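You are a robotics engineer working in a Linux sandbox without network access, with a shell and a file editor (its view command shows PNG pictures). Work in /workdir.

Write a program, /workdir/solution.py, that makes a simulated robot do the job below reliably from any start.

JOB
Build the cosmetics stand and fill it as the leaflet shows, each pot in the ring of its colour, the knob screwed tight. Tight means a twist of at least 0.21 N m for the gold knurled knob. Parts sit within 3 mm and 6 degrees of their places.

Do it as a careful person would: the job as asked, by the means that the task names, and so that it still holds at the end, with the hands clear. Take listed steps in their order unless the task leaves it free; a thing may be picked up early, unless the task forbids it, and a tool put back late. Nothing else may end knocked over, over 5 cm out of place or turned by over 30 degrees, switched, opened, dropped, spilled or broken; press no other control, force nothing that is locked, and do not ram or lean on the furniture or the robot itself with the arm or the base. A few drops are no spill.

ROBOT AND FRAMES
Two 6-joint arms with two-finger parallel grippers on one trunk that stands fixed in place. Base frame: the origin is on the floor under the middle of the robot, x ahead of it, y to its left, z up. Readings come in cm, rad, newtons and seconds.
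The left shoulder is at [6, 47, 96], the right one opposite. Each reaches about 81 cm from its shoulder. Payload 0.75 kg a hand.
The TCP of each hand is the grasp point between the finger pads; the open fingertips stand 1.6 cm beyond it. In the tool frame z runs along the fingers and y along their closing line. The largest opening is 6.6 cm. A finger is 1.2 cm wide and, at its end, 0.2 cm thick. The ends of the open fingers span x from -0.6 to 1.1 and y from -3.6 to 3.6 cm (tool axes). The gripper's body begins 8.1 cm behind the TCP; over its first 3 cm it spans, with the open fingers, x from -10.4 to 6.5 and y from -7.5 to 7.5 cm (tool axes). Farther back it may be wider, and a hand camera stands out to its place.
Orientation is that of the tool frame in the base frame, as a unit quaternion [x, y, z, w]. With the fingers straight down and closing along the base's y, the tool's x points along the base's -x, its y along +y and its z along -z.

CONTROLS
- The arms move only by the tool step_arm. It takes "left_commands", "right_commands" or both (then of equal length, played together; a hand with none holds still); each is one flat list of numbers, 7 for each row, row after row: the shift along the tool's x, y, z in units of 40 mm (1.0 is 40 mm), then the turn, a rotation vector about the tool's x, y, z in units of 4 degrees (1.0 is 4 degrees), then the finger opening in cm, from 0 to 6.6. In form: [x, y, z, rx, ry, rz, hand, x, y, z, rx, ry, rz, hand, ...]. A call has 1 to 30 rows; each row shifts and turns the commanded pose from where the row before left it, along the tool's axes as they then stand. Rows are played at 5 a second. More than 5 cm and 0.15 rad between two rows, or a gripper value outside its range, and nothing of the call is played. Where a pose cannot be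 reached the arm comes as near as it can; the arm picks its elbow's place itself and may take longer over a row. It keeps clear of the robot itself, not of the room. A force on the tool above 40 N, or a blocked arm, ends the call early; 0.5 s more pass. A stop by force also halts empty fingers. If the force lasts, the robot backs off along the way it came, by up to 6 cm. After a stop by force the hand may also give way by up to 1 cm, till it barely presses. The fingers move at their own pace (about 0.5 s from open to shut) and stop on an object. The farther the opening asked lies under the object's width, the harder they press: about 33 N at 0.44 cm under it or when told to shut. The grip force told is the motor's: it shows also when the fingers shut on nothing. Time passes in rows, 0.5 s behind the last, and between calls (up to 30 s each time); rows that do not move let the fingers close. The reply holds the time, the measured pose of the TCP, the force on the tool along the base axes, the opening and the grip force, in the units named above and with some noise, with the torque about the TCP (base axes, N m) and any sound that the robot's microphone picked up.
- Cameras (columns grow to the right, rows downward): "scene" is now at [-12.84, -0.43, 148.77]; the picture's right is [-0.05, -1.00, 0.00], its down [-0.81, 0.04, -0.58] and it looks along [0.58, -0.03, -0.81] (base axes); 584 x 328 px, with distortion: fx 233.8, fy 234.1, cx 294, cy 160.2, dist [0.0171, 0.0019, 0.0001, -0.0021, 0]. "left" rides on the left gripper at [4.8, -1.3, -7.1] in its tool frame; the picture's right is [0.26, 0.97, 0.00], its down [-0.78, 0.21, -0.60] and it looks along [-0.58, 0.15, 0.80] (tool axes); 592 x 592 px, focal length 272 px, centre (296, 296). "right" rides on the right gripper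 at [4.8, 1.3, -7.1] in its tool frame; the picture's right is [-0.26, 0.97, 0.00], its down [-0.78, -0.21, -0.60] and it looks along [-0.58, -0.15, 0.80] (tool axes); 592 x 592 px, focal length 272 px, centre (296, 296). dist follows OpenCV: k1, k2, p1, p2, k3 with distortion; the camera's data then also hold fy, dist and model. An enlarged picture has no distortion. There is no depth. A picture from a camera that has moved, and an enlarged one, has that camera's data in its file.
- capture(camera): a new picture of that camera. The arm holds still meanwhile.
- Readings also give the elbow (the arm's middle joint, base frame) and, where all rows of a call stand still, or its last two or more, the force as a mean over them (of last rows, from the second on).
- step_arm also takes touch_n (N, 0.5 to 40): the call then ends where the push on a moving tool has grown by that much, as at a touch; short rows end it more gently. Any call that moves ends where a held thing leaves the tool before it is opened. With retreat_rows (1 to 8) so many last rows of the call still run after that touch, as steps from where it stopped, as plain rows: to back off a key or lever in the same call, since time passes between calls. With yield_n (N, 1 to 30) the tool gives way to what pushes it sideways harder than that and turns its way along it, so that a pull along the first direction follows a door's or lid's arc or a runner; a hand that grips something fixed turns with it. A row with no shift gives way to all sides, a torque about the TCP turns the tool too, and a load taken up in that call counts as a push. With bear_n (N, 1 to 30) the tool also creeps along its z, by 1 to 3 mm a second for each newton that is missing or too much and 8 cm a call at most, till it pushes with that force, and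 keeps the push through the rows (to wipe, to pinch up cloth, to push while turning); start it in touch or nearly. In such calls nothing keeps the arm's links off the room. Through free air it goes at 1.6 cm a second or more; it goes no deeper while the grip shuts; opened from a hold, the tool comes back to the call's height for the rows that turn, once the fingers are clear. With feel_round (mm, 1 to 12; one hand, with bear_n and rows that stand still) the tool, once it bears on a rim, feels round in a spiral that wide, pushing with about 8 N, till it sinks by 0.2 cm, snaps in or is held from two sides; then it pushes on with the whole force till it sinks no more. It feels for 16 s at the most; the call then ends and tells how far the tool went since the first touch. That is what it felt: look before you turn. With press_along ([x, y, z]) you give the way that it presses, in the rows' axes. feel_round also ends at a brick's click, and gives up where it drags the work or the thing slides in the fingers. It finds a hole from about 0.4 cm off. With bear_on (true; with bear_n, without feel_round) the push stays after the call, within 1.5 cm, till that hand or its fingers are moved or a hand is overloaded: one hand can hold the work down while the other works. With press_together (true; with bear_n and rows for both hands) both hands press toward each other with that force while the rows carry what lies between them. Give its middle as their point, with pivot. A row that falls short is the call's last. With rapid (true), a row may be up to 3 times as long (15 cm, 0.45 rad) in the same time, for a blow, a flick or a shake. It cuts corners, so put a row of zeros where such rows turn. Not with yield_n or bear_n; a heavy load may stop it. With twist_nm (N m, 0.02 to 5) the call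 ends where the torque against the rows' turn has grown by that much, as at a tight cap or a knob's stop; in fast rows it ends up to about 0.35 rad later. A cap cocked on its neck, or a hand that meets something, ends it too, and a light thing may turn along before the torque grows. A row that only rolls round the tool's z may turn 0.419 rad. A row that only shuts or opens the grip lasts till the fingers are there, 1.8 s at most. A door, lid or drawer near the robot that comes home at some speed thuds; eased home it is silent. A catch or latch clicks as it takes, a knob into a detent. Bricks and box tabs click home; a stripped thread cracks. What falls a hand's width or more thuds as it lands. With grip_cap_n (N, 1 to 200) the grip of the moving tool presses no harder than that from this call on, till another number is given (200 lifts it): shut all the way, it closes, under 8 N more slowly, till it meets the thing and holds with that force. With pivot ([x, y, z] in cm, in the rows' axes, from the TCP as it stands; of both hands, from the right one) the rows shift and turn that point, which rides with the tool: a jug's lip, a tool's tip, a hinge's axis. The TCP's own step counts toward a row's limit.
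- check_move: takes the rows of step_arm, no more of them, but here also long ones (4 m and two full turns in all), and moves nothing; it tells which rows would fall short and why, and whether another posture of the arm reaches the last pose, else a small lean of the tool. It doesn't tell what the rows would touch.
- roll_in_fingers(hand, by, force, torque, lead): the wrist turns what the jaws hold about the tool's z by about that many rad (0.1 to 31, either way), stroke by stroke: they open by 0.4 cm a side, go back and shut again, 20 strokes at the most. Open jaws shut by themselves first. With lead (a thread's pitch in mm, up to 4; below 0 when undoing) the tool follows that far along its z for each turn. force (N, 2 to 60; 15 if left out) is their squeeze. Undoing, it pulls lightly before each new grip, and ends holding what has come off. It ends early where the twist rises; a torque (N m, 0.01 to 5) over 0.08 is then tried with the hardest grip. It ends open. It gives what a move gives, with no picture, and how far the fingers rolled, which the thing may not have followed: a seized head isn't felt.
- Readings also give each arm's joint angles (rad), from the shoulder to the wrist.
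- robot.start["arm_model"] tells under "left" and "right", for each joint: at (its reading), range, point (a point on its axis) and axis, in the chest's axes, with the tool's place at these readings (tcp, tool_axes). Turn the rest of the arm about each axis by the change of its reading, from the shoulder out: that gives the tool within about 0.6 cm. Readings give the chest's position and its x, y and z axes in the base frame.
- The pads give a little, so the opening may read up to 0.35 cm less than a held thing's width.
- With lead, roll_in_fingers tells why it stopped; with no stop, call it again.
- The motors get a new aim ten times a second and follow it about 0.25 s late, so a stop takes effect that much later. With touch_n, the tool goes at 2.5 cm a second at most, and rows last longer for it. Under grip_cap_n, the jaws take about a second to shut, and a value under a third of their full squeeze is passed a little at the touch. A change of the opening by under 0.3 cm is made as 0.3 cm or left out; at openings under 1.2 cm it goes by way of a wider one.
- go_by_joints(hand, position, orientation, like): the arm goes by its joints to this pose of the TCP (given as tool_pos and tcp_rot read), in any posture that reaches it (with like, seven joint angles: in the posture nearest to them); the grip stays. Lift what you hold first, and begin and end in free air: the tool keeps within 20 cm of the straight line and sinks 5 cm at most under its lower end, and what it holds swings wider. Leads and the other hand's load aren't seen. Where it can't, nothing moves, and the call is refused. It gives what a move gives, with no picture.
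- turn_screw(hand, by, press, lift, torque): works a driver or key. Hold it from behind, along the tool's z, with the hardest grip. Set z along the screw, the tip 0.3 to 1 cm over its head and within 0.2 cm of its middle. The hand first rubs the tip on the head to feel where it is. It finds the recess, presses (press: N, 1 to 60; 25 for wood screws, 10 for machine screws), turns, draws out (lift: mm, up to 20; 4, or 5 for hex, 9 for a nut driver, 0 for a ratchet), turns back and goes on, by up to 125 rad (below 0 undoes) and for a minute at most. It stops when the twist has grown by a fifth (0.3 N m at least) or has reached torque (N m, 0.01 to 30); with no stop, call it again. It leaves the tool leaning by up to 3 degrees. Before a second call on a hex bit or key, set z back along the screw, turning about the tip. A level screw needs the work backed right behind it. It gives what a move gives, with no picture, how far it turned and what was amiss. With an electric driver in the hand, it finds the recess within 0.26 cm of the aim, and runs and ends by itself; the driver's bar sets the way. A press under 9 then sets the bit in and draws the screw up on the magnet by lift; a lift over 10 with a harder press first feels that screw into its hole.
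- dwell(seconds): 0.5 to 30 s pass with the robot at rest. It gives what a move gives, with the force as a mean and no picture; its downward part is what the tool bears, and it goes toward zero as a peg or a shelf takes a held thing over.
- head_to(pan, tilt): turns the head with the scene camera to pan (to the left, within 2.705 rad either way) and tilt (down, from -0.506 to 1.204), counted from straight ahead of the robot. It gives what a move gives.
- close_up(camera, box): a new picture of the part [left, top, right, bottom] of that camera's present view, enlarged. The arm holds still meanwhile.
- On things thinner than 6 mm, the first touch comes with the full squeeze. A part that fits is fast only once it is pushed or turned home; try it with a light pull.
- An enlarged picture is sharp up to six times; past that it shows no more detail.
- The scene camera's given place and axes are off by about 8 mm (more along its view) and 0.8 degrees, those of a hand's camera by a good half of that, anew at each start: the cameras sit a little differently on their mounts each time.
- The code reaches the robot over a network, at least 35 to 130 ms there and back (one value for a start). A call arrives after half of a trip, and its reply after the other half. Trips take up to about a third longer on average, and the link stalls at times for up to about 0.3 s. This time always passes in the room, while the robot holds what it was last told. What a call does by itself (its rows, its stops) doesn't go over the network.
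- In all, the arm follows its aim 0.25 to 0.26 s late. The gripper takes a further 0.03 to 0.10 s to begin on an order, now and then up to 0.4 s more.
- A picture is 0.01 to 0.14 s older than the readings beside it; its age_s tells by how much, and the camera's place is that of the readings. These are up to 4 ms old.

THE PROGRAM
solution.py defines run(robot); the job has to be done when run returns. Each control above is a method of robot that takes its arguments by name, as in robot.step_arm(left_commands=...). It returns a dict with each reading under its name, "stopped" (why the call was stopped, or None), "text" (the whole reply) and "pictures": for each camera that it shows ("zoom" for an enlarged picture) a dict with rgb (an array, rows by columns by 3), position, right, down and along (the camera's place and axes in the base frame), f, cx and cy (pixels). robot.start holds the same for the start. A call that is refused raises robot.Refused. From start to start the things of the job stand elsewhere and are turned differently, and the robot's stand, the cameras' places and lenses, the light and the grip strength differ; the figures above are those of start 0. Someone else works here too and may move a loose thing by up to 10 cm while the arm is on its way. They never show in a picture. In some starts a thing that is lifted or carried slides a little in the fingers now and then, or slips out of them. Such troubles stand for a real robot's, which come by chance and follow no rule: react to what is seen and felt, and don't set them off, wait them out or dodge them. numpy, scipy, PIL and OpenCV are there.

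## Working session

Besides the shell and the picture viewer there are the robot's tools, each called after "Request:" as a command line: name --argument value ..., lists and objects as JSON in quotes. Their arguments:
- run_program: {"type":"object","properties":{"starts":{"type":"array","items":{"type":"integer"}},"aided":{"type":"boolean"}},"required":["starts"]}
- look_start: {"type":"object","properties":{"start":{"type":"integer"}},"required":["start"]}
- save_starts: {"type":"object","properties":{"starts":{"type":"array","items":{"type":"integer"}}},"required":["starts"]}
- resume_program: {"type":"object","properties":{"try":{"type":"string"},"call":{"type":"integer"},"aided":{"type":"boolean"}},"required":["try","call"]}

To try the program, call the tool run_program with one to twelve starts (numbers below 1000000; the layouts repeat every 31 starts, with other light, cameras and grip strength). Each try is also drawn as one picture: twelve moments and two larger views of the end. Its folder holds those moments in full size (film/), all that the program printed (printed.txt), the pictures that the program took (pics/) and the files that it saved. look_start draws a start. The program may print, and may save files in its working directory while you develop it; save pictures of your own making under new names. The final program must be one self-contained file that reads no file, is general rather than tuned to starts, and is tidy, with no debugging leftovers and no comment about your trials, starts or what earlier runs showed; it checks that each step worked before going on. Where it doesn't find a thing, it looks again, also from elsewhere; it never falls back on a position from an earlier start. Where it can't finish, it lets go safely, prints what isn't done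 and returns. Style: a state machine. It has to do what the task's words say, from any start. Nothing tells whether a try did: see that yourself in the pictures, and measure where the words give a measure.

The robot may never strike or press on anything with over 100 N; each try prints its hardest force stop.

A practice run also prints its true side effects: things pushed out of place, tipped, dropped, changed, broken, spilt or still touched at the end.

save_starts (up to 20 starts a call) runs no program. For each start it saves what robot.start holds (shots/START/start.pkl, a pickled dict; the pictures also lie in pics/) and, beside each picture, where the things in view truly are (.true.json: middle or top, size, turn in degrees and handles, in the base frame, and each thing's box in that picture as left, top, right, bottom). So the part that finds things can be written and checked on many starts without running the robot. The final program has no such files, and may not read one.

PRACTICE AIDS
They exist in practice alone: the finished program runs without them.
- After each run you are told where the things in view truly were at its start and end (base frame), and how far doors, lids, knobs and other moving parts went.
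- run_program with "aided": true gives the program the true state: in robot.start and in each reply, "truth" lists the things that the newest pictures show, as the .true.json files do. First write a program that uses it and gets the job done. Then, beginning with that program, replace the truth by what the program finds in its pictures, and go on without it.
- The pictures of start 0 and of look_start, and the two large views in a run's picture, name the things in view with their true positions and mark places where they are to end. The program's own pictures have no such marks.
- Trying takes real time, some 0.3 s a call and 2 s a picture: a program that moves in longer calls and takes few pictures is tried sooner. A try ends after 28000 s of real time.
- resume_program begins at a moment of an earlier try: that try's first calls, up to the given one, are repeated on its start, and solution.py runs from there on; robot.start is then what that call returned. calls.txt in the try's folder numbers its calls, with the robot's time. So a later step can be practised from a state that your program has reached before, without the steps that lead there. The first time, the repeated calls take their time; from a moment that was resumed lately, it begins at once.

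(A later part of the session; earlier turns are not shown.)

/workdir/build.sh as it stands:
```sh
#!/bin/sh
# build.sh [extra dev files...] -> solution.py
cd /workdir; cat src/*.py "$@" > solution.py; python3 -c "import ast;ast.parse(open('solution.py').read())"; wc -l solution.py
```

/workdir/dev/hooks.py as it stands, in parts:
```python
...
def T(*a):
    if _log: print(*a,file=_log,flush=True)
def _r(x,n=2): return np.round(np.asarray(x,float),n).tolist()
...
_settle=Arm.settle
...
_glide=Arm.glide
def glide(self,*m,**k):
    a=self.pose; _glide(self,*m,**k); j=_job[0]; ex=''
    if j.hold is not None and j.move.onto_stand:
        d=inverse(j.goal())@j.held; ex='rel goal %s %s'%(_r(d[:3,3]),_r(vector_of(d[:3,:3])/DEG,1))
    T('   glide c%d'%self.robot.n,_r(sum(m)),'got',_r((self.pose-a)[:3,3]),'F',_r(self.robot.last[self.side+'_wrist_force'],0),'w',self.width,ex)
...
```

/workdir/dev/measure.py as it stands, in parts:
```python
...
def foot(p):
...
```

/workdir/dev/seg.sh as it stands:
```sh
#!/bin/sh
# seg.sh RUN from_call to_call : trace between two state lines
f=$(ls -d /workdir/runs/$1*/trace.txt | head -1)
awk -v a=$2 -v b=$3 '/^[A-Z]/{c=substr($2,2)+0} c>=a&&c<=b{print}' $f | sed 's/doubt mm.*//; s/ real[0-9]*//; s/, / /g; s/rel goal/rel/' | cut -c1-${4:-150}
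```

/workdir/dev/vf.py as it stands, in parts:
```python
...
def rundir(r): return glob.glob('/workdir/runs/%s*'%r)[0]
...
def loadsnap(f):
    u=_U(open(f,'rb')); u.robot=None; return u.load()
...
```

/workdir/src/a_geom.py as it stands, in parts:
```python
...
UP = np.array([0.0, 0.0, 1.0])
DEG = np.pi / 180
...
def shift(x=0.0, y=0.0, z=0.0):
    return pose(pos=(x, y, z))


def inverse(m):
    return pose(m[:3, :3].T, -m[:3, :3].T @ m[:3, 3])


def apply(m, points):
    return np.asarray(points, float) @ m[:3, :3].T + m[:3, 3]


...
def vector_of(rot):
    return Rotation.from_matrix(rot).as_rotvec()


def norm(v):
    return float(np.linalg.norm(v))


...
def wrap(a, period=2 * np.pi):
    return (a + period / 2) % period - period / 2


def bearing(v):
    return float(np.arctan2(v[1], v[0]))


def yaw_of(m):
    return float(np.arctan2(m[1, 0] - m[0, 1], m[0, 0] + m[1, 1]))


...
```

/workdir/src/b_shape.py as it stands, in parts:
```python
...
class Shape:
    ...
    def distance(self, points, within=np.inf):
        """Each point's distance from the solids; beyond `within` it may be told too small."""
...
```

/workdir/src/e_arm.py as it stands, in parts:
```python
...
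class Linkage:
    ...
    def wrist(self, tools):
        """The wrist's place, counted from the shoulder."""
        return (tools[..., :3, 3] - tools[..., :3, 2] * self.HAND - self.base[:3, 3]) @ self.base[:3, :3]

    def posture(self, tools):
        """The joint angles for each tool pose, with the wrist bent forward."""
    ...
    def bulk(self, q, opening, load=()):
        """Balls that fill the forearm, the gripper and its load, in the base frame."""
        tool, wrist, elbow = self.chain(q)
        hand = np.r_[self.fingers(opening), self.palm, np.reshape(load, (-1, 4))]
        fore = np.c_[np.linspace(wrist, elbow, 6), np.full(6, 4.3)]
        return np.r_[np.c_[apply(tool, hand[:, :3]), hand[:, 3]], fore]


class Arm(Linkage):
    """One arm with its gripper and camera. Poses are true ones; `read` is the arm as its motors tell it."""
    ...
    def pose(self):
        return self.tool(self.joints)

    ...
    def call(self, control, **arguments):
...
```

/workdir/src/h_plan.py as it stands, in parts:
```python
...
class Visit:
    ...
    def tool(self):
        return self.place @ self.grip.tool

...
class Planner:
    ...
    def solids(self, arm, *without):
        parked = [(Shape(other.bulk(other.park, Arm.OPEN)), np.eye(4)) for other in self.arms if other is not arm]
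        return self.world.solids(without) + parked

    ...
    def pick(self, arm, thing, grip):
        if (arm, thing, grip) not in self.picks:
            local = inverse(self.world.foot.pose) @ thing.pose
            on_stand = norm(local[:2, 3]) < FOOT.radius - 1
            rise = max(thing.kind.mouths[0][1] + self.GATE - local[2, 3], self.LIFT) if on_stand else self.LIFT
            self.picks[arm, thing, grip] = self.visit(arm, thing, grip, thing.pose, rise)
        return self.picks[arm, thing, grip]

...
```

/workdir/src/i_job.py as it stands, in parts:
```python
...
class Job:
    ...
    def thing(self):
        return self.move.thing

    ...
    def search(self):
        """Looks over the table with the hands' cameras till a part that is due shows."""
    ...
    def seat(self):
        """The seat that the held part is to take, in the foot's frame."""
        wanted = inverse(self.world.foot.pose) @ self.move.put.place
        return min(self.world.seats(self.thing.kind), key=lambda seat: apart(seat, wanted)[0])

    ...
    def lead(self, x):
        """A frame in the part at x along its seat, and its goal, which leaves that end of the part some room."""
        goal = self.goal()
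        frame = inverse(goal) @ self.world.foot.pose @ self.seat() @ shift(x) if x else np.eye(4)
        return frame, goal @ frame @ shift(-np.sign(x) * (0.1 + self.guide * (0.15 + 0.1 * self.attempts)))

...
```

View /workdir/v/a.png

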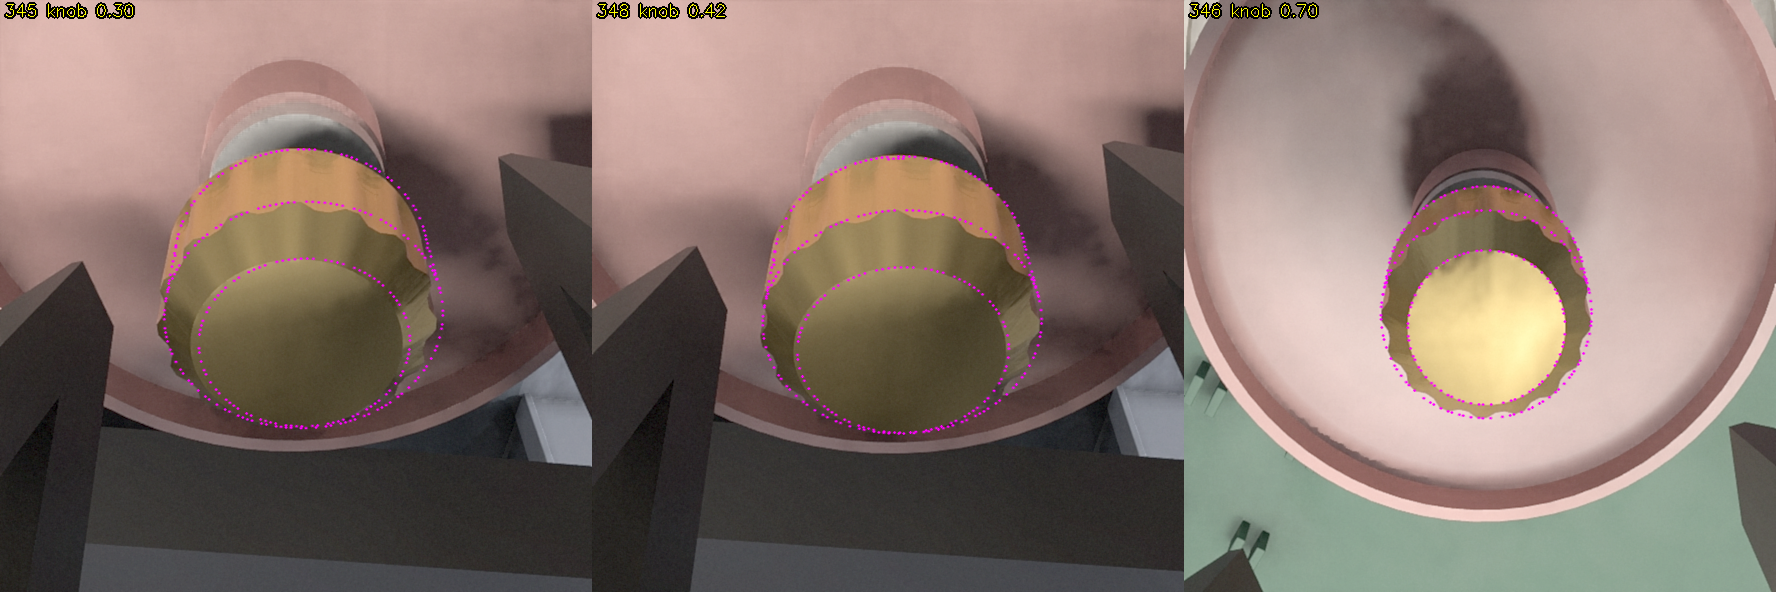

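```bash
cd /workdir/dev && cat > q4.py <<'E'
import vf
from core import *
import glob,sys
for r in sys.argv[1:]:
    f=sorted(glob.glob(vf.rundir(r)+'/snap/*'))[-1]; d=vf.loadsnap(f); W=d['world']
    print(r,' '.join('%s%s'%(t.kind.name[:3],(t.seat[:2,3]*10).round(1).tolist()+([round(wrap(yaw_of(t.seat),np.pi/2)/DEG,1)] if t.kind.folds else [])) for t in W.parts if t.seat is not None and norm(t.seat[:2,3])<1))
    print('    ',' '.join('%s r%.2f a%.1f'%(t.kind.name[:3],norm(t.seat[:2,3]),wrap(bearing(t.seat[:2,3])-np.pi/4*(t.kind.name!='divider'),np.pi/2)/DEG) for t in W.parts if t.seat is not None and norm(t.seat[:2,3])>1))
E
python3 q4.py 038_start33 038_start34 038_start35 038_start40 038_start41 038_start46; cd ..; for s in 33 34 40 46; do grep -A12 '^SCREW' runs/038_start$s/trace.txt | grep "knob m" | awk '{printf "%s %s%s%s ",$3,$6,$7,$8}'; echo; done
```

```text
038_start33 col[0.4, -0.2, -4.4] tra[0.2, -0.2, -1.4] spa[0.7, 0.1] dis[-0.1, -0.2] was[-0.0, -1.1] kno[-0.1, -0.6]
     blu r5.68 a0.2 pur r5.75 a0.5 gre r5.74 a-0.3 yel r5.61 a0.4 div r5.17 a-0.9 div r5.21 a-0.2 div r5.26 a-0.8 div r5.21 a-1.0 lip r4.93 a-1.5 lip r5.09 a-1.5 lip r5.02 a-1.9 lip r5.05 a-1.3
038_start34 col[-0.0, -0.1, -0.7] tra[0.4, 0.3, 0.7] spa[-0.7, 0.1] dis[-0.7, -0.1] was[0.3, 0.4] kno[-0.2, -0.4]
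     blu r5.67 a0.0 pur r5.74 a-0.5 gre r5.62 a0.1 yel r5.70 a0.7 div r5.15 a0.2 div r5.27 a0.9 div r5.19 a0.1 div r5.18 a0.1 lip r4.98 a0.6 lip r5.09 a0.4 lip r5.06 a1.2 lip r5.04 a0.8
038_start35 col[-0.6, -0.3, 0.5] tra[0.8, 0.1, 0.0] spa[1.0, -0.4] dis[1.4, -0.5] was[0.8, -0.3]
     blu r5.68 a-0.7 pur r5.74 a-0.4 gre r5.66 a0.3 yel r5.75 a-0.3 div r5.26 a0.7 div r5.10 a0.8 div r5.29 a0.7 div r5.22 a0.7 lip r4.89 a-1.3 lip r5.13 a-1.2 lip r4.90 a0.7 lip r5.07 a0.6
038_start40 col[-0.5, 0.4, 0.6] tra[-0.0, 0.2, 0.5] spa[0.1, 0.3] dis[-0.5, -0.1] was[-0.2, 0.7] kno[-0.3, 0.0]
     blu r5.67 a-0.1 pur r5.71 a0.3 gre r5.73 a0.8 yel r5.69 a-0.5 div r5.25 a-0.5 div r5.18 a-0.3 div r5.18 a0.2 div r5.15 a-0.0 lip r4.92 a0.0 lip r5.02 a-0.0 lip r5.05 a0.5 lip r5.00 a1.2
038_start41 col[0.3, -0.3, -0.2]
     blu r5.68 a0.5 pur r5.64 a0.5 gre r5.62 a0.7 yel r5.60 a-0.1 div r5.16 a0.6 div r5.16 a0.1 div r5.13 a-0.2
038_start46 col[0.2, 0.2, -4.3] tra[0.3, 0.3, 1.3] spa[0.1, -0.4] dis[0.2, 0.1] was[0.4, 0.0] kno[0.4, 0.9]
     blu r5.63 a0.1 pur r5.70 a0.7 gre r5.71 a0.4 yel r5.62 a-0.4 div r5.16 a-1.0 div r5.15 a-1.0 div r5.11 a-0.8 div r5.22 a-0.7 lip r4.90 a1.9 lip r4.99 a0.5 lip r5.07 a1.9 lip r5.08 a1.1
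m0.64 [-0.02,0.05,0.02] m0.68 [-0.01,0.04,0.02] m0.67 [-0.01,0.04,-0.03] m0.64 [-0.01,0.03,-0.02] m0.63 [-0.02,0.03,0.04] m0.63 [-0.01,0.04,-0.03] m0.67 [-0.01,0.03,-0.01] m0.65 [-0.03,0.04,-0.21] 
m0.64 [0.03,-0.01,0.04] m0.66 [0.03,-0.01,0.08] m0.68 [0.03,-0.01,0.04] m0.69 [0.06,-0.03,0.04] m0.68 [0.04,-0.03,0.05] m0.65 [0.05,-0.03,0.05] m0.66 [0.04,-0.03,0.06] m0.65 [0.04,-0.03,0.01] m0.61 [0.03,-0.02,-0.03] 
m0.70 [0.0,-0.03,-0.0] m0.68 [-0.0,-0.02,0.09] m0.71 [0.03,0.0,0.01] m0.71 [0.03,-0.0,0.01] m0.66 [0.04,-0.0,-0.03] m0.68 [0.03,-0.0,0.05] m0.67 [0.03,-0.0,-0.01] m0.65 [0.02,0.01,-0.07] 
m0.63 [-0.07,0.03,0.06] m0.64 [-0.07,0.02,0.16] m0.62 [-0.08,0.02,0.04] m0.65 [-0.07,0.02,-0.04] m0.63 [-0.06,0.02,-0.07] m0.61 [-0.07,0.01,-0.08] m0.59 [-0.07,0.01,-0.07] m0.59 [-0.08,0.03,-0.08] 
```

```bash
cd /workdir && dev/seg.sh 038_start41 562 705 170 | grep -v "foot m0.[6-9]" | grep -v "column m" | sed 's/^   //' | cut -c1-130 | head -90
```

```text
CHOOSE c562 t850 
PICK c562 t850 divider r40 cost 1.6 from [65.2 -19.1 75.0] lean 0
fit355 divider m0.73 n228 moved [0.08 0.01 -0.05] [0.0 -0.8 0.2] 
settle True rounds 3 miss [0.01 -0.06 0.08] [-0.2 -0.0 0.0]
glide c568 [1.62 0.04 -1.93] got [1.58 0.07 -1.84] F [-12.0 -8.0 4.0] w 1.94 
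glide c569 [0.43 -0.03 -0.55] got [0.35 -0.01 -0.55] F [-12.0 -8.0 4.0] w 1.94 
glide c570 [0.27 -0.02 -0.22] got [0.26 0.05 -0.14] F [-13.0 -8.0 4.0] w 1.94 
grip 0.0 -> 0.28 33.4 tool moved [0.17 -0.1 0.03]
glide c572 [0.0 0.0 4.6] got [-0.4 -0.31 2.24] F [1.0 1.0 -7.0] w 0.28 rel [20.55 -19.47 1.21] [-1.0 0.6 -2.7]
glide c573 [0.0 0.0 2.36] got [-0.03 -0.08 2.43] F [0.0 -0.0 -9.0] w 0.28 rel [20.51 -19.56 3.63] [-1.1 0.6 -2.8]
CARRY c573 t869 
LINE_UP c574 t872 
fit356 divider m0.74 n340 moved [0.13 -0.02 -0.15] [0.4 0.7 0.3] 
settle False rounds 6 miss [-0.02 -0.04 -0.06] [0.2 0.3 0.3]
fit359 divider m0.79 n338 moved [0.02 0.0 -0.02] [0.0 0.3 0.1] 
settle False rounds 6 miss [-0.06 0.06 -0.08] [-0.2 -0.0 -0.2]
fit362 divider m0.79 n335 moved [0.02 -0.0 -0.03] [0.0 0.2 0.0] 
settle True rounds 6 miss [0.02 -0.02 -0.04] [-0.2 -0.3 0.1]
fit365 divider m0.79 n336 moved [0.02 -0.01 -0.02] [0.1 0.2 -0.0] 
INSERT c600 t906 
glide c601 [0.0 0.0 -1.27] got [0.03 0.11 -1.07] F [2.0 3.0 4.0] w 0.28 rel [-0.04 0.18 6.55] [0.6 0.2 0.1]
glide c602 [0.0 0.0 -0.2] got [0.0 0.02 -0.24] F [0.0 2.0 4.0] w 0.28 rel [-0.04 0.19 6.31] [0.5 0.2 0.2]
fit368 divider m0.81 n321 moved [0.05 -0.02 -0.06] [0.0 0.4 -0.1] 
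INSERT c604 t910 
glide c605 [0.14 -0.1 -3.0] got [-0.02 0.04 -3.01] F [2.0 3.0 4.0] w 0.28 rel [0.04 0.13 3.2] [0.7 0.6 -0.9]
glide c606 [0.15 -0.13 -1.76] got [-0.02 -0.03 -1.73] F [1.0 3.0 4.0] w 0.28 rel [0.03 0.11 1.47] [0.8 0.6 -0.9]
glide c607 [0.0 0.0 -1.03] got [0.1 0.0 -0.8] F [-3.0 -3.0 7.0] w 0.28 rel [0.15 0.1 0.68] [0.6 0.4 -0.7]
glide c608 [0.0 0.0 -0.24] got [0.01 0.01 -0.0] F [-5.0 -11.0 10.0] w 0.28 rel [0.16 0.12 0.68] [0.7 0.4 -0.7]
glide c609 [0.0 0.0 -0.24] got [0.05 0.04 -0.01] F [-6.0 -9.0 12.0] w 0.28 rel [0.23 0.16 0.69] [0.7 0.2 -0.8]
glide c610 [0.0 0.0 -0.25] got [0.07 0.01 -0.03] F [-4.0 -5.0 14.0] w 0.28 rel [0.33 0.19 0.67] [1.0 -0.1 -0.9]
fit371 divider m0.80 n288 moved [0.05 -0.02 0.0] [-0.8 0.4 -0.3] 
glide c613 [0.0 0.0 -0.24] got [0.03 0.01 -0.04] F [-7.0 -9.0 14.0] w 0.28 rel [0.43 0.16 0.66] [0.2 0.0 -1.3]
glide c614 [0.0 0.0 -0.21] got [0.11 0.01 -0.03] F [-7.0 -10.0 17.0] w 0.28 rel [0.56 0.18 0.64] [0.3 -0.1 -1.3]
glide c615 [0.0 0.0 -0.19] got [0.01 0.02 -0.01] F [-7.0 -11.0 18.0] w 0.28 rel [0.58 0.2 0.64] [0.3 -0.2 -1.3]
glide c616 [0.0 0.0 -0.18] got [0.01 0.02 0.0] F [-10.0 -14.0 21.0] w 0.28 rel [0.6 0.23 0.64] [0.5 -0.4 -1.4]
glide c617 [0.0 0.0 -0.19] got [0.0 0.04 -0.03] F [-12.0 -17.0 22.0] w 0.28 rel [0.61 0.26 0.62] [0.4 -0.5 -1.5]
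glide c618 [0.0 0.0 -0.67] got [0.17 0.22 -0.02] F [-12.0 -17.0 26.0] w 0.28 rel [0.84 0.53 0.62] [0.8 -1.0 -1.1]
glide c619 [0.0 0.0 -0.67] got [0.08 0.13 -0.02] F [-15.0 -22.0 30.0] w 0.3 rel [0.96 0.69 0.62] [1.1 -1.4 -1.1]
glide c620 [0.0 0.0 2.27] got [-0.01 -0.1 0.01] F [1.0 -0.0 8.0] w 0.28 rel [0.86 0.57 0.59] [0.8 -0.5 -0.9]
glide c621 [0.0 0.0 2.26] got [-0.37 -0.83 -0.35] F [9.0 16.0 -8.0] w 0.28 rel [0.29 -0.44 0.17] [-1.3 1.3 -0.9]
glide c622 [0.0 0.0 2.61] got [-0.27 -0.14 2.35] F [5.0 11.0 -7.0] w 0.28 rel [-0.03 -0.62 2.51] [-1.8 1.7 -1.1]
fit374 divider m0.83 n318 moved [0.01 0.03 -0.25] [0.4 0.9 1.0] 
glide c625 [0.31 0.14 -1.0] got [0.01 0.14 0.16] F [-6.0 -11.0 1.0] w 0.28 rel [0.16 0.01 2.42] [-0.7 2.4 -1.7]
INSERT c625 t939 
glide c626 [0.0 0.0 -0.98] got [0.18 0.13 -0.56] F [-6.0 -9.0 4.0] w 0.28 rel [0.38 0.18 1.87] [-0.2 2.1 -1.8]
glide c627 [0.0 0.0 -0.43] got [0.0 -0.0 -0.54] F [-5.0 -10.0 4.0] w 0.28 rel [0.37 0.17 1.32] [-0.3 2.2 -1.7]
glide c628 [0.0 0.0 -0.88] got [-0.05 0.1 -0.7] F [-4.0 -8.0 3.0] w 0.28 rel [0.34 0.28 0.63] [-0.1 2.1 -2.0]
glide c629 [0.0 0.0 -0.19] got [0.0 -0.01 -0.25] F [-4.0 -9.0 4.0] w 0.28 rel [0.34 0.28 0.38] [-0.1 2.1 -2.0]
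fit377 divider m0.80 n290 moved [-0.0 -0.01 0.11] [0.1 1.2 -0.4] 
glide c632 [0.0 0.0 2.38] got [-0.17 -0.35 0.4] F [1.0 1.0 -8.0] w 0.28 rel [0.03 -0.21 0.89] [-1.5 4.2 -2.5]
glide c633 [0.0 0.0 1.98] got [-0.03 -0.05 2.03] F [2.0 2.0 -7.0] w 0.28 rel [-0.0 -0.25 2.92] [-1.4 4.1 -2.4]
fit380 divider m0.82 n327 moved [-0.05 0.0 -0.03] [0.4 0.7 0.0] 
glide c636 [0.71 0.11 -1.0] got [0.41 0.37 0.59] F [-10.0 -15.0 3.0] w 0.28 rel [0.42 0.31 3.53] [0.0 4.2 -1.8]
INSERT c636 t952 
glide c637 [0.02 -0.29 -2.09] got [0.26 0.31 -1.42] F [-2.0 2.0 5.0] w 0.28 rel [0.74 0.7 2.13] [0.9 3.8 -1.6]
glide c638 [0.0 0.0 -0.69] got [-0.04 -0.0 -0.75] F [-1.0 2.0 5.0] w 0.28 rel [0.7 0.69 1.37] [0.9 3.9 -1.8]
glide c639 [0.0 0.0 -0.93] got [0.0 0.0 -0.98] F [-3.0 -3.0 5.0] w 0.28 rel [0.7 0.67 0.4] [0.7 3.9 -1.6]
fit383 divider m0.80 n303 moved [0.01 -0.03 -0.0] [-0.5 0.0 -0.6] 
glide c642 [0.0 0.0 2.5] got [-0.03 -0.46 0.44] F [4.0 10.0 -8.0] w 0.28 rel [0.12 -0.4 0.81] [-1.2 4.7 -2.2]
glide c643 [0.0 0.0 2.06] got [-0.13 -0.05 1.98] F [2.0 6.0 -7.0] w 0.28 rel [-0.02 -0.43 2.79] [-1.2 4.7 -2.0]
fit386 divider m0.85 n302 moved [0.05 0.0 -0.1] [0.9 1.0 0.5] 
fit387 foot m0.59 n3186 moved [0.02 -0.09 -0.0] [-0.0 -0.0 0.2] 
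glide c646 [0.74 0.33 -1.0] got [0.57 0.52 0.7] F [-9.0 -17.0 2.0] w 0.28 rel [0.66 0.36 3.44] [0.7 5.2 -1.0]
INSERT c646 t966 
glide c647 [-0.08 -0.3 -1.99] got [0.09 0.12 -1.49] F [-1.0 1.0 4.0] w 0.28 rel [0.8 0.52 1.96] [1.2 4.8 -1.0]
glide c648 [0.0 0.0 -0.52] got [0.0 0.0 -0.52] F [-0.0 4.0 4.0] w 0.28 rel [0.8 0.54 1.44] [1.4 4.8 -1.0]
glide c649 [0.0 0.0 -1.0] got [-0.01 -0.02 -1.13] F [-1.0 4.0 4.0] w 0.28 rel [0.79 0.51 0.31] [1.3 5.0 -1.1]
fit389 divider m0.83 n296 moved [-0.03 -0.03 0.0] [-0.6 0.1 -0.7] 
  TROUBLE the divider does not go in
RECOVER c651 t970 
glide c654 [-0.96 -0.49 9.33] got [-0.47 -1.52 7.46] F [4.0 7.0 -6.0] w 0.28 rel [-0.45 -1.65 7.71] [-1.0 5.6 -2.5]
SURVEY c654 t978 
REPLAN c661 t982 
CARRY c661 t982 
LINE_UP c662 t988 
fit392 divider m0.78 n327 moved [-0.07 -0.15 0.2] [2.2 -0.3 0.7] 
fit393 foot m0.59 n3019 moved [0.03 -0.04 -0.03] [-0.0 0.1 0.5] 
settle False rounds 6 miss [0.05 0.09 0.07] [0.6 0.3 0.1]
fit395 divider m0.74 n334 moved [0.0 -0.01 0.0] [0.1 -0.0 -0.0] 
settle False rounds 6 miss [0.01 0.06 -0.12] [0.2 0.1 -0.3]
fit398 divider m0.75 n340 moved [-0.0 -0.01 0.01] [0.1 0.0 0.0] 
settle True rounds 2 miss [-0.05 -0.0 -0.01] [0.2 0.3 -0.1]
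fit401 divider m0.76 n344 moved [0.0 -0.0 0.01] [0.1 0.0 -0.0] 
INSERT c684 t1016 
glide c685 [0.0 0.0 -1.25] got [-0.07 0.03 -1.1] F [2.0 1.0 3.0] w 0.28 rel [0.01 0.1 6.5] [-0.1 -0.4 0.5]
fit404 divider m0.74 n330 moved [-0.01 -0.01 0.02] [0.1 -0.0 0.0] 
INSERT c687 t1020 
glide c688 [0.0 0.36 -3.0] got [-0.05 0.31 -2.98] F [0.0 1.0 3.0] w 0.28 rel [0.43 0.08 3.49] [0.1 -0.7 0.3]
glide c689 [0.05 0.14 -2.05] got [0.03 -0.02 -2.11] F [-4.0 -3.0 4.0] w 0.28 rel [0.43 0.07 1.38] [0.2 -0.7 0.2]
glide c690 [0.0 0.0 -0.94] got [0.07 0.0 -0.84] F [-4.0 -4.0 5.0] w 0.28 rel [0.43 -0.02 0.54] [0.0 -0.7 0.3]
```

```bash
cd /workdir && python3 dev/vf.py 038_start41 371 372 383 384 z && cp v/a.png v/b.png && python3 dev/vf.py 038_start41 371 383 raw
```

```text
(no output)
```

View /workdir/v/b.png

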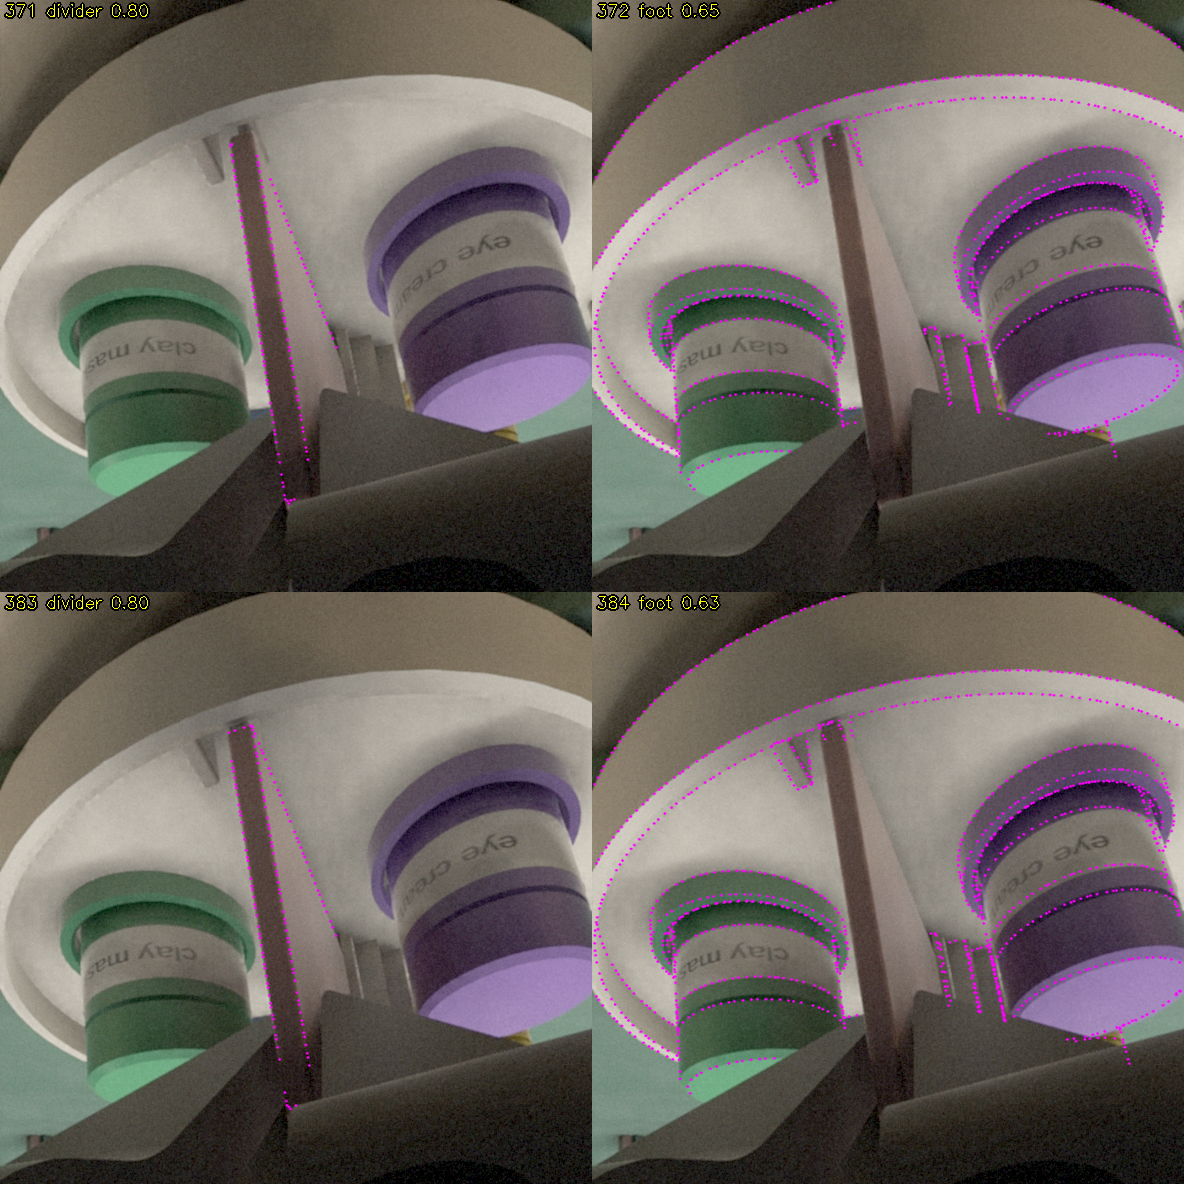

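```bash
cd /workdir && cat > dev/stat.py <<'E'
"""per move summary: stat.py RUNPREFIX [kind regex]"""
import sys,glob,re
pat=sys.argv[2] if len(sys.argv)>2 else '.'
for f in sorted(glob.glob('/workdir/runs/%s*/trace.txt'%sys.argv[1])):
    L=open(f).read().split('\n'); moves=[]; cur=None
    for l in L:
        if re.match('(PICK|HAUL|PUSH) ',l): cur=[l]; moves.append(cur)
        elif cur is not None: cur.append(l)
    out=[]
    for m in moves:
        h=m[0].split(); name=' '.join(h[4:7]).split(' cost')[0].split(' to')[0]
        if not re.search(pat,m[0]): continue
        n=lambda p:sum(bool(re.search(p,l)) for l in m)
        Fs=[max(abs(float(x)) for x in re.search(r'F \[(.*?)\]',l).group(1).split(',')[2:]) for l in m if 'glide' in l and 'rel goal' in l and float(re.search(r'glide c\d+ \[(.*?)\]',l).group(1).split(',')[2])<0]
        flags=''.join('%s%d'%(k,v) for k,v in (('L',n('^LINE_UP')),('I',n('^INSERT')),('f',n(' feel ')),('R',n('^REPLAN')),('T',n('TROUBLE'))) if v>{'L':1,'I':2 if re.search('div|col|tray',name) else 1}.get(k,0))
        F=max(Fs or [0])
        if flags or F>9 or len(sys.argv)>3: out.append('%s[%s] %s F%.0f'%(name.replace(' pot','').replace(' ',':'),h[1],flags,F))
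    print(f.split('/')[-2],len(moves),'|',' | '.join(out))
E
python3 dev/stat.py 038
```

```text
038_start33 25 | column:l57[c103] f1 F11 | tray:l35[c590]  F11 | dish:l20[c879] T1 F0 | washer:l20[c936] f1 F16 | knob:l0[c996]  F10
038_start34 26 | column:r57[c95] L2R1T1 F5 | spacer:l35[c769] L2R1 F6 | dish:l20[c806] T1 F0 | knob:l0[c921] T1 F5
038_start35 37 | blue:r30[c311] L3I2R1 F8 | divider:r32[c547] f1 F19 | tray:l35[c594] L2I7f1R1T1 F18 | dish:l28[c928] L5I4f3R1 F14 | washer:l20[c1029] f1 F16 | knob:r0[c1119] T1 F4 | knob:r0[c1160] T1 F0 | knob:r0[c1185] T1 F0 | knob:r0[c1208] T1 F0 | knob:r0[c1232] T1 F0 | knob:r0[c1256] T1 F0 | knob:r0[c1282] T1 F0 | knob:r0[c1305] T1 F0 | knob:r0[c1328] T1 F0 | knob:r0[c1352] T1 F0 | knob:r0[c1376] T1 F0
038_start40 24 | divider:l50[c527] f1 F16
038_start41 23 | HAUL:l45[c221] T1 F0 | HAUL:l58[c246] T1 F0 | HAUL:r45[c271] T1 F0 | green:r55[c325] L4I2f1R2 F9 | blue:r30[c506] L3I2R1 F8 | divider:r40[c562] L2I7R1T1 F30 | divider:r40[c704] L2I7R1T2 F9 | divider:r40[c839] T1 F0 | divider:r40[c858] T1 F0 | divider:r32[c877] f1 F16 | divider:r40[c924] T3 F5 | divider:l50[c1003] T2 F0 | divider:l60[c1030] T8 F0
038_start46 26 | blue:l52[c330] L4I3R1 F8 | washer:l20[c915] f1 F16 | knob:l0[c973] L2I2 F7
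```

```bash
cd /workdir && cat > dev/sg.sh <<'E'
#!/bin/sh
# sg.sh RUN from to : compact trace
/workdir/dev/seg.sh $1 $2 $3 400 | grep -v "^CHOOSE\|^SURVEY" | sed -E 's/^ +//; s/ moved//; s/glide //; s/-0\.0([] ])/0\1/g; s/([[ ])0\.0([] ])/\10\2/g; s/([[ -])0\./\1./g; s/\.0([] ])/\1/g; s/ w [0-9.]+//; s/ n[0-9]+//; s/rounds //; s/ miss//' | cut -c1-${4:-120}
E
chmod +x dev/sg.sh; dev/sg.sh 038_start41 704 812 | grep -v "column m" | head -75; echo; dev/sg.sh 038_start41 839 860 | head -12
```

```text
PICK c704 t1040 divider r40 cost 1.6 from [65.2 -23.1 75] lean 0
fit413 divider m0.73 [.14 .04 -.06] [-.1 .4 .3] 
settle True 2 [0 .03 -.01] [-.4 -.2 0]
c709 [1.68 -.05 -2] got [1.61 -.05 -2] F [-12 -6 4] 
c710 [.46 -.01 -.46] got [.54 .1 -.49] F [-13 -7 4] 
c711 [.11 -.11 -.2] got [.12 -.13 -.15] F [-11 -6 4] 
grip 0 -> .28 32.5 tool [.03 .02 -.02]
c713 [0  4.6] got [-.28 -.43 2.64] F [3 2 -8] rel [19.58 -23.54 1.47] [-.8 2 -2.3]
c714 [0  1.96] got [-.05 -.09 1.92] F [1 0 -8] rel [19.51 -23.64 3.39] [-1 2.1 -2.4]
CARRY c714 t1057 
LINE_UP c715 t1060 
fit414 divider m0.77 [.23 -.04 -.17] [.8 .1 -.1] 
fit415 foot m0.58 [-.11 .08 .05] [-.9 -.1 -1] 
settle False 6 [-.12 -.07 .02] [-.3 .1 .2]
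fit417 divider m0.72 [0 .01 -.02] [-.2 .3 .2] 
fit418 foot m0.57 [.06 -.01 -.03] [.3 .4 .4] 
settle False 6 [-.09 .09 .02] [-.4 .4 -.2]
fit420 divider m0.72 [.01 0 -.01] [0 .3 0] 
fit421 foot m0.63 [0 0 -.03] [.2 0 0] 
settle False 6 [-.13 .19 .12] [.1 -.1 -.4]
fit423 divider m0.75 [.02 -.01 -.02] [.1 0 -.1] 
fit424 foot m0.67 [-.01 -.02 .01] [.1 0 ] 
INSERT c741 t1096 
c742 [0  -1.46] got [-.11 .4 -1.13] F [0 3 4] rel [-.03 .26 6.69] [.4 -.2 -.4]
c743 [0  -.33] got [.04 .03 -.16] F [1 2 5] rel [.02 .29 6.53] [.4 -.2 -.4]
c744 [0  -.17] got [0 .02 -.03] F [2 5 5] rel [.05 .31 6.51] [.4 -.6 -.4]
c745 [0  -.16] got [.01 .03 -.01] F [1 3 7] rel [.07 .37 6.51] [.6 -.7 -.3]
c746 [0  -.15] got [.02 .05 -.03] F [-1 0 9] rel [.11 .42 6.49] [.6 -.8 -.3]
fit426 divider m0.77 [.03 -.02 -.05] [-.1 .4 -.3] 
fit427 foot m0.64 [.05 .01 -.02] [.1 -.4 .3] 
INSERT c748 t1102 
c749 [.09 -.37 -3] got [-.54 .01 -3.63] F [-1 1 4] rel [-.45 .48 2.89] [.1 .6 -.6]
c750 [0  -1.44] got [.1 .01 -1.31] F [0 3 3] rel [-.35 .5 1.58] [.3 .6 -.7]
c751 [0  -1.13] got [-.05 .01 -1.16] F [0 2 3] rel [-.4 .52 .42] [.4 .6 -.9]
fit429 divider m0.52 [.04 0 .04] [3.2 -.5 -.3] 
fit430 divider m0.55 [-.25 -.11 -.33] [-2.6 -6.4 -.8] 
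fit431 divider m0.61 [.05 -.03 -.02] [2.7 -3.6 .6] 
fit432 divider m0.48 [.23 -.1 .07] [6.2 -1.7 -2.4] 
fit433 divider m0.56 [-.5 -.13 -.22] [-1.6 -2 0] 
fit434 divider m0.56 [-.12 -.15 .03] [3 -1.9 -.1] 
fit435 divider m0.48 [.13 -.17 .12] [6.4 -1.5 -2.1] 
fit436 divider m0.42 [-.11 -.07 -.12] [-1.8 -.3 3.8] 
fit437 divider m0.46 [-.17 -.25 .05] [3.1 -.2 -.2] 
fit438 divider m0.58 [-.04 -.19 -.01] [6.4 -2.2 -1.6] 
fit439 divider m0.36 [-.16 -.26 -.07] [.6 -.4 3.9] 
fit440 divider m0.50 [-.06 -.18 -.01] [3.1 -.7 2.7] 
fit441 divider m0.62 [-.11 -.17 .02] [6.9 -1.2 0] 
fit442 divider m0.66 [.17 .15 -.18] [-1.7 -1.6 1.8] 
fit443 divider m0.52 [.43 -.02 -.11] [2.1 -4.4 -1.1] 
fit444 divider m0.29 [.22 .03 -.06] [5.4 -.8 -3.5] 
fit445 divider m0.68 [-.15 .02 .01] [-.3 2.2 .8] 
fit446 divider m0.66 [.18 -.09 -.08] [2.2 -5.3 -1.4] 
fit447 divider m0.37 [.08 .02 -.04] [6.2 -1.8 -2.6] 
fit448 divider m0.73 [-.41 -.06 -.04] [-.5 .7 .2] 
fit449 divider m0.79 [-.1 -.05 .02] [2.9 -2.9 -.2] 
fit450 divider m0.45 [.02 -.03 0] [6.3 -2.1 -2] 
fit451 divider m0.51 [-.24 -.19 -.04] [-.1 .3 .8] 
fit452 divider m0.65 [-.26 -.12 -.02] [2.9 -1.4 -.1] 
fit453 divider m0.68 [-.04 -.1 0] [6.4 -1.9 -1.7] 
fit454 divider m0.68 [.68 .11 .06] [-.5 2.1 .3] 
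fit455 divider m0.34 [.23 .06 -.04] [2.6 -2.3 -3.4] 
fit456 divider m0.22 [.33 .2 .07] [5.2 .4 -3.3] 
fit457 divider m0.71 [.41 0 .33] [.5 4.6 -.1] 
fit458 divider m0.47 [.37 .03 .02] [3.4 1.4 -1.7] 
fit459 divider m0.34 [.23 .14 -.18] [5.9 -1.2 -3.2] 
fit460 divider m0.70 [.15 -.05 .1] [-.3 1 -.6] 
fit461 divider m0.65 [.18 .15 .03] [3.1 -1.2 .9] 
fit462 divider m0.40 [.06 .12 .08] [6.5 -.4 -2.6] 
fit463 divider m0.68 [-.12 -.11 .07] [-.2 1.3 -.9] 
fit464 divider m0.73 [.01 -.01 .06] [3.3 -1.6 -.7] 
fit465 divider m0.57 [.36 -.02 .25] [6.7 -.3 -2] 
fit466 foot m0.69 [-.01 -.04 0] [.2 .1 .2] 
c754 [0  3.07] got [-.33 -.47 .87] F [2 7 -8] rel [-.23 .09 .64] [1.1 -1.6 -.7]
c755 [0  2.2] got [-.12 -.05 2.02] F [1 4 -7] rel [-.36 .01 2.66] [.8 -1.6 -.5]
fit468 divider m0.79 [.25 -.07 .34] [-.4 -2.7 .1] 

PICK c839 t1237 divider r40 cost 1.9 from [65.2 -15.1 75] lean 0
fit530 divider m0.71 [.11 .03 -.05] [0 -.7 .2] 
settle True 3 [.11 -.02 .06] [.2 -.1 -.2]
c845 [1.72 .01 -1.87] got [1.8 .02 -1.51] F [-14 -10 3] 
c846 [.3 -.02 -.82] got [.66 .05 .01] F [-11 -9 9] 
c847 [-.16 -.07 -1.06] got [.48 -.04 .07] F [-6 -6 15] 
TROUBLE the hand does not get to the divider
RECOVER c847 t1254 
grip 2 -> 2 .1 tool [.01 -.01 0]
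c851 [-5.27 0 5.31] got [-6.01 -.35 2.17] F [13 11 -7] 
PICK c858 t1264 divider r40 cost 2.3 from [65.3 -11 75] lean 0
fit531 divider m0.79 [.11 .05 -.02] [0 -.4 -.2] 
```

```bash
cd /workdir/dev && cat > q5.py <<'E'
import vf
from core import *
import glob,sys
d=vf.loadsnap(glob.glob(vf.rundir(sys.argv[1])+'/snap/'+sys.argv[2]+'*')[0]); W=d['world']; m=d['move']; a=m.pick.arm
for name,v in (('pick',m.pick),('put',m.put)):
  for dz in (0,0.8):
    q=a.posture(shift(z=dz)@v.tool); balls=a.bulk(q,v.opening); best=[]
    for k,(sh,pl) in enumerate(W.solids([m.thing])):
        dd=sh.distance(apply(inverse(pl),balls[:,:3]))-balls[:,3]; i=dd.argmin()
        nm=[x.name for x in vf._KINDS if x.shape is sh]
        best.append((round(dd[i],2),nm[:1],apply(inverse(a.tool(q)),balls[i,:3]).round(1).tolist(),apply(inverse(pl),balls[i,:3]).round(1).tolist()))
    print(name,dz,q.round(2),round(norm(a.wrist(v.tool)),1),sorted(best,key=lambda b:b[0])[:3])
print(W.foot.pose[:3,3].round(1))
E
python3 q5.py 038_start41 0839_PICK; python3 q5.py 038_start41 0858_PICK;python3 q5.py 038_start41 0877_PICK; python3 q5.py 038_start41 0704_PICK; cd ..; grep -h settle runs/038*/trace.txt | awk '{print $2,$4}' | sort | uniq -c; ls runs/038_start41/film; sed -n 843,848p runs/038_start41/calls.txt | cut -c1-250
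```

```text
pick 0 [ 0.65  0.97  1.04 -0.68  0.67  1.1 ] 55.3 [(np.float64(1.14), ['divider'], [1.2, 2.1, -3.0], [-4.7, -1.9, 6.6]), (np.float64(2.14), [], [0.5, 1.2, 1.4], [7.2, -17.9, 3.6]), (np.float64(3.24), ['green pot'], [5.4, 1.5, -7.9], [-3.7, -5.2, 6.6])]
pick 0.8 [ 0.65  0.96  1.04 -0.67  0.68  1.09] 55.3 [(np.float64(1.32), ['divider'], [1.0, 1.9, -2.0], [-4.0, -2.1, 6.7]), (np.float64(2.9), [], [0.5, 1.2, 1.4], [7.2, -17.9, 4.4]), (np.float64(3.69), ['green pot'], [5.4, 1.4, -7.9], [-3.7, -5.2, 7.4])]
put 0 [ 0.99  0.7   1.54 -0.95  0.58  1.52] 47.4 [(np.float64(1.23), ['yellow pot'], [-0.5, 1.2, 1.5], [-1.9, -2.8, 4.3]), (np.float64(1.31), ['purple pot'], [-0.5, -1.2, 1.4], [-1.9, 2.9, 4.3]), (np.float64(3.06), ['foot'], [0.5, 1.2, 1.5], [-6.6, 1.2, 4.6])]
put 0.8 [ 0.99  0.69  1.54 -0.93  0.59  1.5 ] 47.4 [(np.float64(1.53), ['yellow pot'], [-0.5, 1.2, 1.5], [-1.9, -2.8, 5.1]), (np.float64(1.6), ['purple pot'], [-0.5, -1.2, 1.4], [-1.9, 2.9, 5.1]), (np.float64(3.7), ['column'], [-0.5, -1.2, 1.4], [-5.8, -1.4, 5.1])]
[52.  -4.7 75. ]
pick 0 [ 0.7   1.09  0.8  -0.62  0.79  1.05] 57.8 [(np.float64(0.96), ['green pot'], [5.4, 1.5, -7.9], [-2.9, -1.3, 6.6]), (np.float64(1.18), ['divider'], [1.0, -1.9, -2.0], [-4.1, 2.1, 6.0]), (np.float64(1.45), ['column'], [5.4, 1.5, -7.9], [1.4, -5.1, 6.6])]
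pick 0.8 [ 0.7   1.07  0.8  -0.62  0.8   1.04] 57.8 [(np.float64(1.35), ['divider'], [1.0, -1.9, -2.0], [-4.1, 2.1, 6.8]), (np.float64(1.48), ['column'], [5.4, 1.4, -7.9], [1.4, -5.1, 7.4]), (np.float64(1.69), ['green pot'], [5.4, 1.4, -7.9], [-2.9, -1.3, 7.4])]
put 0 [ 0.99  0.7   1.54 -0.95  0.58  1.52] 47.4 [(np.float64(1.23), ['yellow pot'], [-0.5, 1.2, 1.5], [-1.9, -2.8, 4.3]), (np.float64(1.31), ['purple pot'], [-0.5, -1.2, 1.4], [-1.9, 2.9, 4.3]), (np.float64(3.06), ['foot'], [0.5, 1.2, 1.5], [-6.6, 1.2, 4.6])]
put 0.8 [ 0.99  0.69  1.54 -0.93  0.59  1.5 ] 47.4 [(np.float64(1.53), ['yellow pot'], [-0.5, 1.2, 1.5], [-1.9, -2.8, 5.1]), (np.float64(1.6), ['purple pot'], [-0.5, -1.2, 1.4], [-1.9, 2.9, 5.1]), (np.float64(3.7), ['column'], [-0.5, -1.2, 1.4], [-5.8, -1.4, 5.1])]
[52.  -4.7 75. ]
pick 0 [ 0.62  1.02  0.89 -0.45  0.81  0.87] 57.0 [(np.float64(1.2), ['divider'], [1.2, 2.1, -3.0], [-4.5, -1.9, 6.9]), (np.float64(2.02), [], [0.5, 1.2, 1.4], [7.1, -17.8, 3.5]), (np.float64(3.35), [], [0.5, 1.2, 1.4], [7.1, -17.8, 3.5])]
pick 0.8 [ 0.62  1.01  0.88 -0.44  0.82  0.87] 57.0 [(np.float64(1.45), ['divider'], [1.0, 1.9, -2.0], [-3.8, -2.1, 7.0]), (np.float64(2.78), [], [0.5, 1.2, 1.5], [7.1, -17.8, 4.3]), (np.float64(4.15), [], [0.5, 1.2, 1.5], [7.1, -17.8, 4.3])]
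put 0 [ 0.96  0.72  1.45 -0.63  0.65  1.2 ] 49.1 [(np.float64(1.28), ['yellow pot'], [-0.5, 1.2, 1.5], [-2.0, -2.8, 4.1]), (np.float64(1.36), ['purple pot'], [-0.5, -1.2, 1.4], [-2.0, 2.9, 4.1]), (np.float64(2.79), ['foot'], [-9.5, -1.0, -12.3], [-5.6, -1.0, 21.5])]
put 0.8 [ 0.96  0.7   1.45 -0.62  0.66  1.18] 49.1 [(np.float64(1.5), ['yellow pot'], [-0.5, 1.2, 1.5], [-2.0, -2.8, 4.9]), (np.float64(1.57), ['purple pot'], [-0.5, -1.2, 1.4], [-2.0, 2.9, 4.9]), (np.float64(3.01), ['foot'], [-9.5, -1.0, -12.3], [-5.6, -1.0, 22.3])]
[52.  -4.7 75. ]
pick 0 [ 0.52  0.82  1.35 -0.78  0.47  1.15] 50.9 [(np.float64(2.14), [], [0.5, 1.2, 1.5], [7.2, -25.9, 3.6]), (np.float64(3.33), ['lipstick'], [0.0, -2.3, -4.2], [-0.4, 5.2, 8.3]), (np.float64(3.47), [], [0.5, 1.2, 1.5], [7.2, -25.9, 3.6])]
pick 0.8 [ 0.52  0.81  1.35 -0.76  0.49  1.13] 50.9 [(np.float64(2.9), [], [0.5, 1.2, 1.5], [7.2, -25.9, 4.4]), (np.float64(3.49), ['lipstick'], [1.4, -2.3, -4.2], [-1.5, 5.2, 8.2]), (np.float64(4.27), [], [0.5, 1.2, 1.5], [7.2, -25.9, 4.4])]
put 0 [ 1.11  0.85  1.24 -0.83  0.87  1.57] 52.6 [(np.float64(1.23), ['purple pot'], [-0.5, 1.2, 1.4], [2.8, -1.8, 4.3]), (np.float64(1.27), ['green pot'], [-0.5, -1.2, 1.5], [-2.8, -2.0, 4.3]), (np.float64(3.06), ['foot'], [0.5, -1.2, 1.4], [1.2, -6.6, 4.6])]
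put 0.8 [ 1.11  0.84  1.24 -0.82  0.88  1.55] 52.6 [(np.float64(1.53), ['purple pot'], [-0.5, 1.2, 1.4], [2.8, -1.8, 5.1]), (np.float64(1.57), ['green pot'], [-0.5, -1.2, 1.5], [-2.8, -2.0, 5.1]), (np.float64(3.7), ['column'], [-0.5, 1.2, 1.4], [-1.3, -5.8, 5.1])]
[49.7 -0.3 75.1]
      5 False 4
     41 False 6
     35 True 1
    132 True 2
     60 True 3
     36 True 4
     11 True 5
     19 True 6
00_0s.png
01_43s.png
02_101s.png
03_161s.png
04_253s.png
05_402s.png
06_565s.png
07_742s.png
08_923s.png
09_1138s.png
10_1404s.png
11_1678s.png
843 1246.9 s step_arm
844 1248.5 s step_arm
845 1250.2 s step_arm
846 1251.8 s step_arm
847 1253.6 s step_arm
848 1254.7 s dwell
```

```bash
cd /workdir && cat dev/x1.py | head -30; cat > dev/opt.py <<'E'
def _exp(job):
    import numpy as np
    arm=job.arm; kind=job.thing.kind; job.guide=0
    frame,goal=job.lead(kind.mouths[0][0]); frame=job.hold@frame; target=shift(z=kind.depth+2.5)@goal
    op=Arm.play
    def log(tag):
        m=inverse(target)@arm.pose@frame
        T(tag,'miss',_r(m[:3,3]),_r(vector_of(m[:3,:3])/DEG,1),'lag',_r((arm.read.posture(arm.aim)-arm.read.posture(arm.read_pose))*1000,1),'dq',_r((arm.joints-arm.posture(target@inverse(frame)))*1000,1))
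    def play(self,aims,**k):
        op(self,aims,**k); log('  p%d'%len(aims))
    Arm.play=play
    T('q',_r(arm.joints),'down dq',_r((arm.posture(shift(z=-1)@target@inverse(frame))-arm.posture(target@inverse(frame)))*1000,1))
    for trial in range(3):
        T('trial',trial)
        _settle(arm,frame,target,(.001,.001,.001),rounds=7)
        for k in range(2): arm.call('dwell',seconds=1.0); log('  dwell')
        for k in range(4): _glide(arm,-UP*0.3,step=0.3)
        _glide(arm,UP*3+np.array([.5,-.5*trial,0]))
    T('steps')
    _settle(arm,frame,target,(.001,.001,.001),rounds=3)
    for j in range(6):
        T('joint',j)
        for k in range(6):
            q=arm.read.posture(arm.aim); q[j]+=0.002*(1 if j!=2 else -1); arm.play([arm.read.tool(q)])
    raise SystemExit
def _p(job):
    try: _exp(job)
    except SystemExit: pass
OPT=dict(resume='/workdir/runs/038_start41/snap/0715_LINE_UP.pk',patch=_p,stop=lambda j,s:True)
E
./build.sh dev/hooks.py
```

```text
def _show(self,tag):
    r=self.robot.last; d=inverse(self.goal())@self.held
    T(tag,'c%d t%.0f'%(self.robot.n,r['time']),'rel',_r(d[:3,3]),_r(vector_of(d[:3,:3])/DEG,1),'F',_r(r[self.arm.side+'_wrist_force'],0),'M',_r(r[self.arm.side+'_wrist_torque']),'w',self.arm.width,'q5',_r(self.arm.joints[5]),'|',r['stopped'],'|',r['text'].split('time:')[0].replace(chr(10),' ')[:500],'|',r['text'].split(chr(10))[-1][:400])
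def _screw(self):
    arm,top=self.arm,KNOB.depth
    self.line_up(0,top+0.7); _show(self,'lined')
    ok=self.lower(top-0.5,0.3); _show(self,'lowered %s'%ok)
    def turn(to,pace,**o):
        a=to-arm.read.posture(arm.aim)[5]; n=min(int(abs(a)/pace)+1,30); a=np.clip(a,-n*pace,n*pace)
        try: arm.play([arm.aim@spin(a*k/n) for k in range(1,n+1)],**o)
        except Trouble as e: T(e); return True
    turn(2.7,0.25,bear_n=4,twist_nm=0.3); _show(self,'turned')
    self.measure(0.1); _show(self,'measured')
    for k in range(12):
        self.thing.pose=self.held
        arm.grip(5.0); turn(-2.7,0.41)
        self.hold=inverse(arm.pose)@self.thing.pose
        self.measure(0.15); _show(self,'back'); T('   hold',_r(inverse(self.hold)[:3,3]),_r(self.hold[:3,3]))
        want=self.thing.pose[:3,3]+UP*2.3-arm.pose[:3,3]
        if norm(want)>0.15: arm.glide(want,step=0.3); self.hold=inverse(arm.pose)@self.thing.pose
        arm.grip(0.0)
        h=self.height()
        if h>0.2: st=turn(2.7,0.41,twist_nm=0.15)
        else:
            for to in(-0.9,0.9,2.7):
                st=turn(to,0.07,twist_nm=0.1); _show(self,'slow')
                if st: break
        _show(self,'turned')
        if st: break
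2624 solution.py
```

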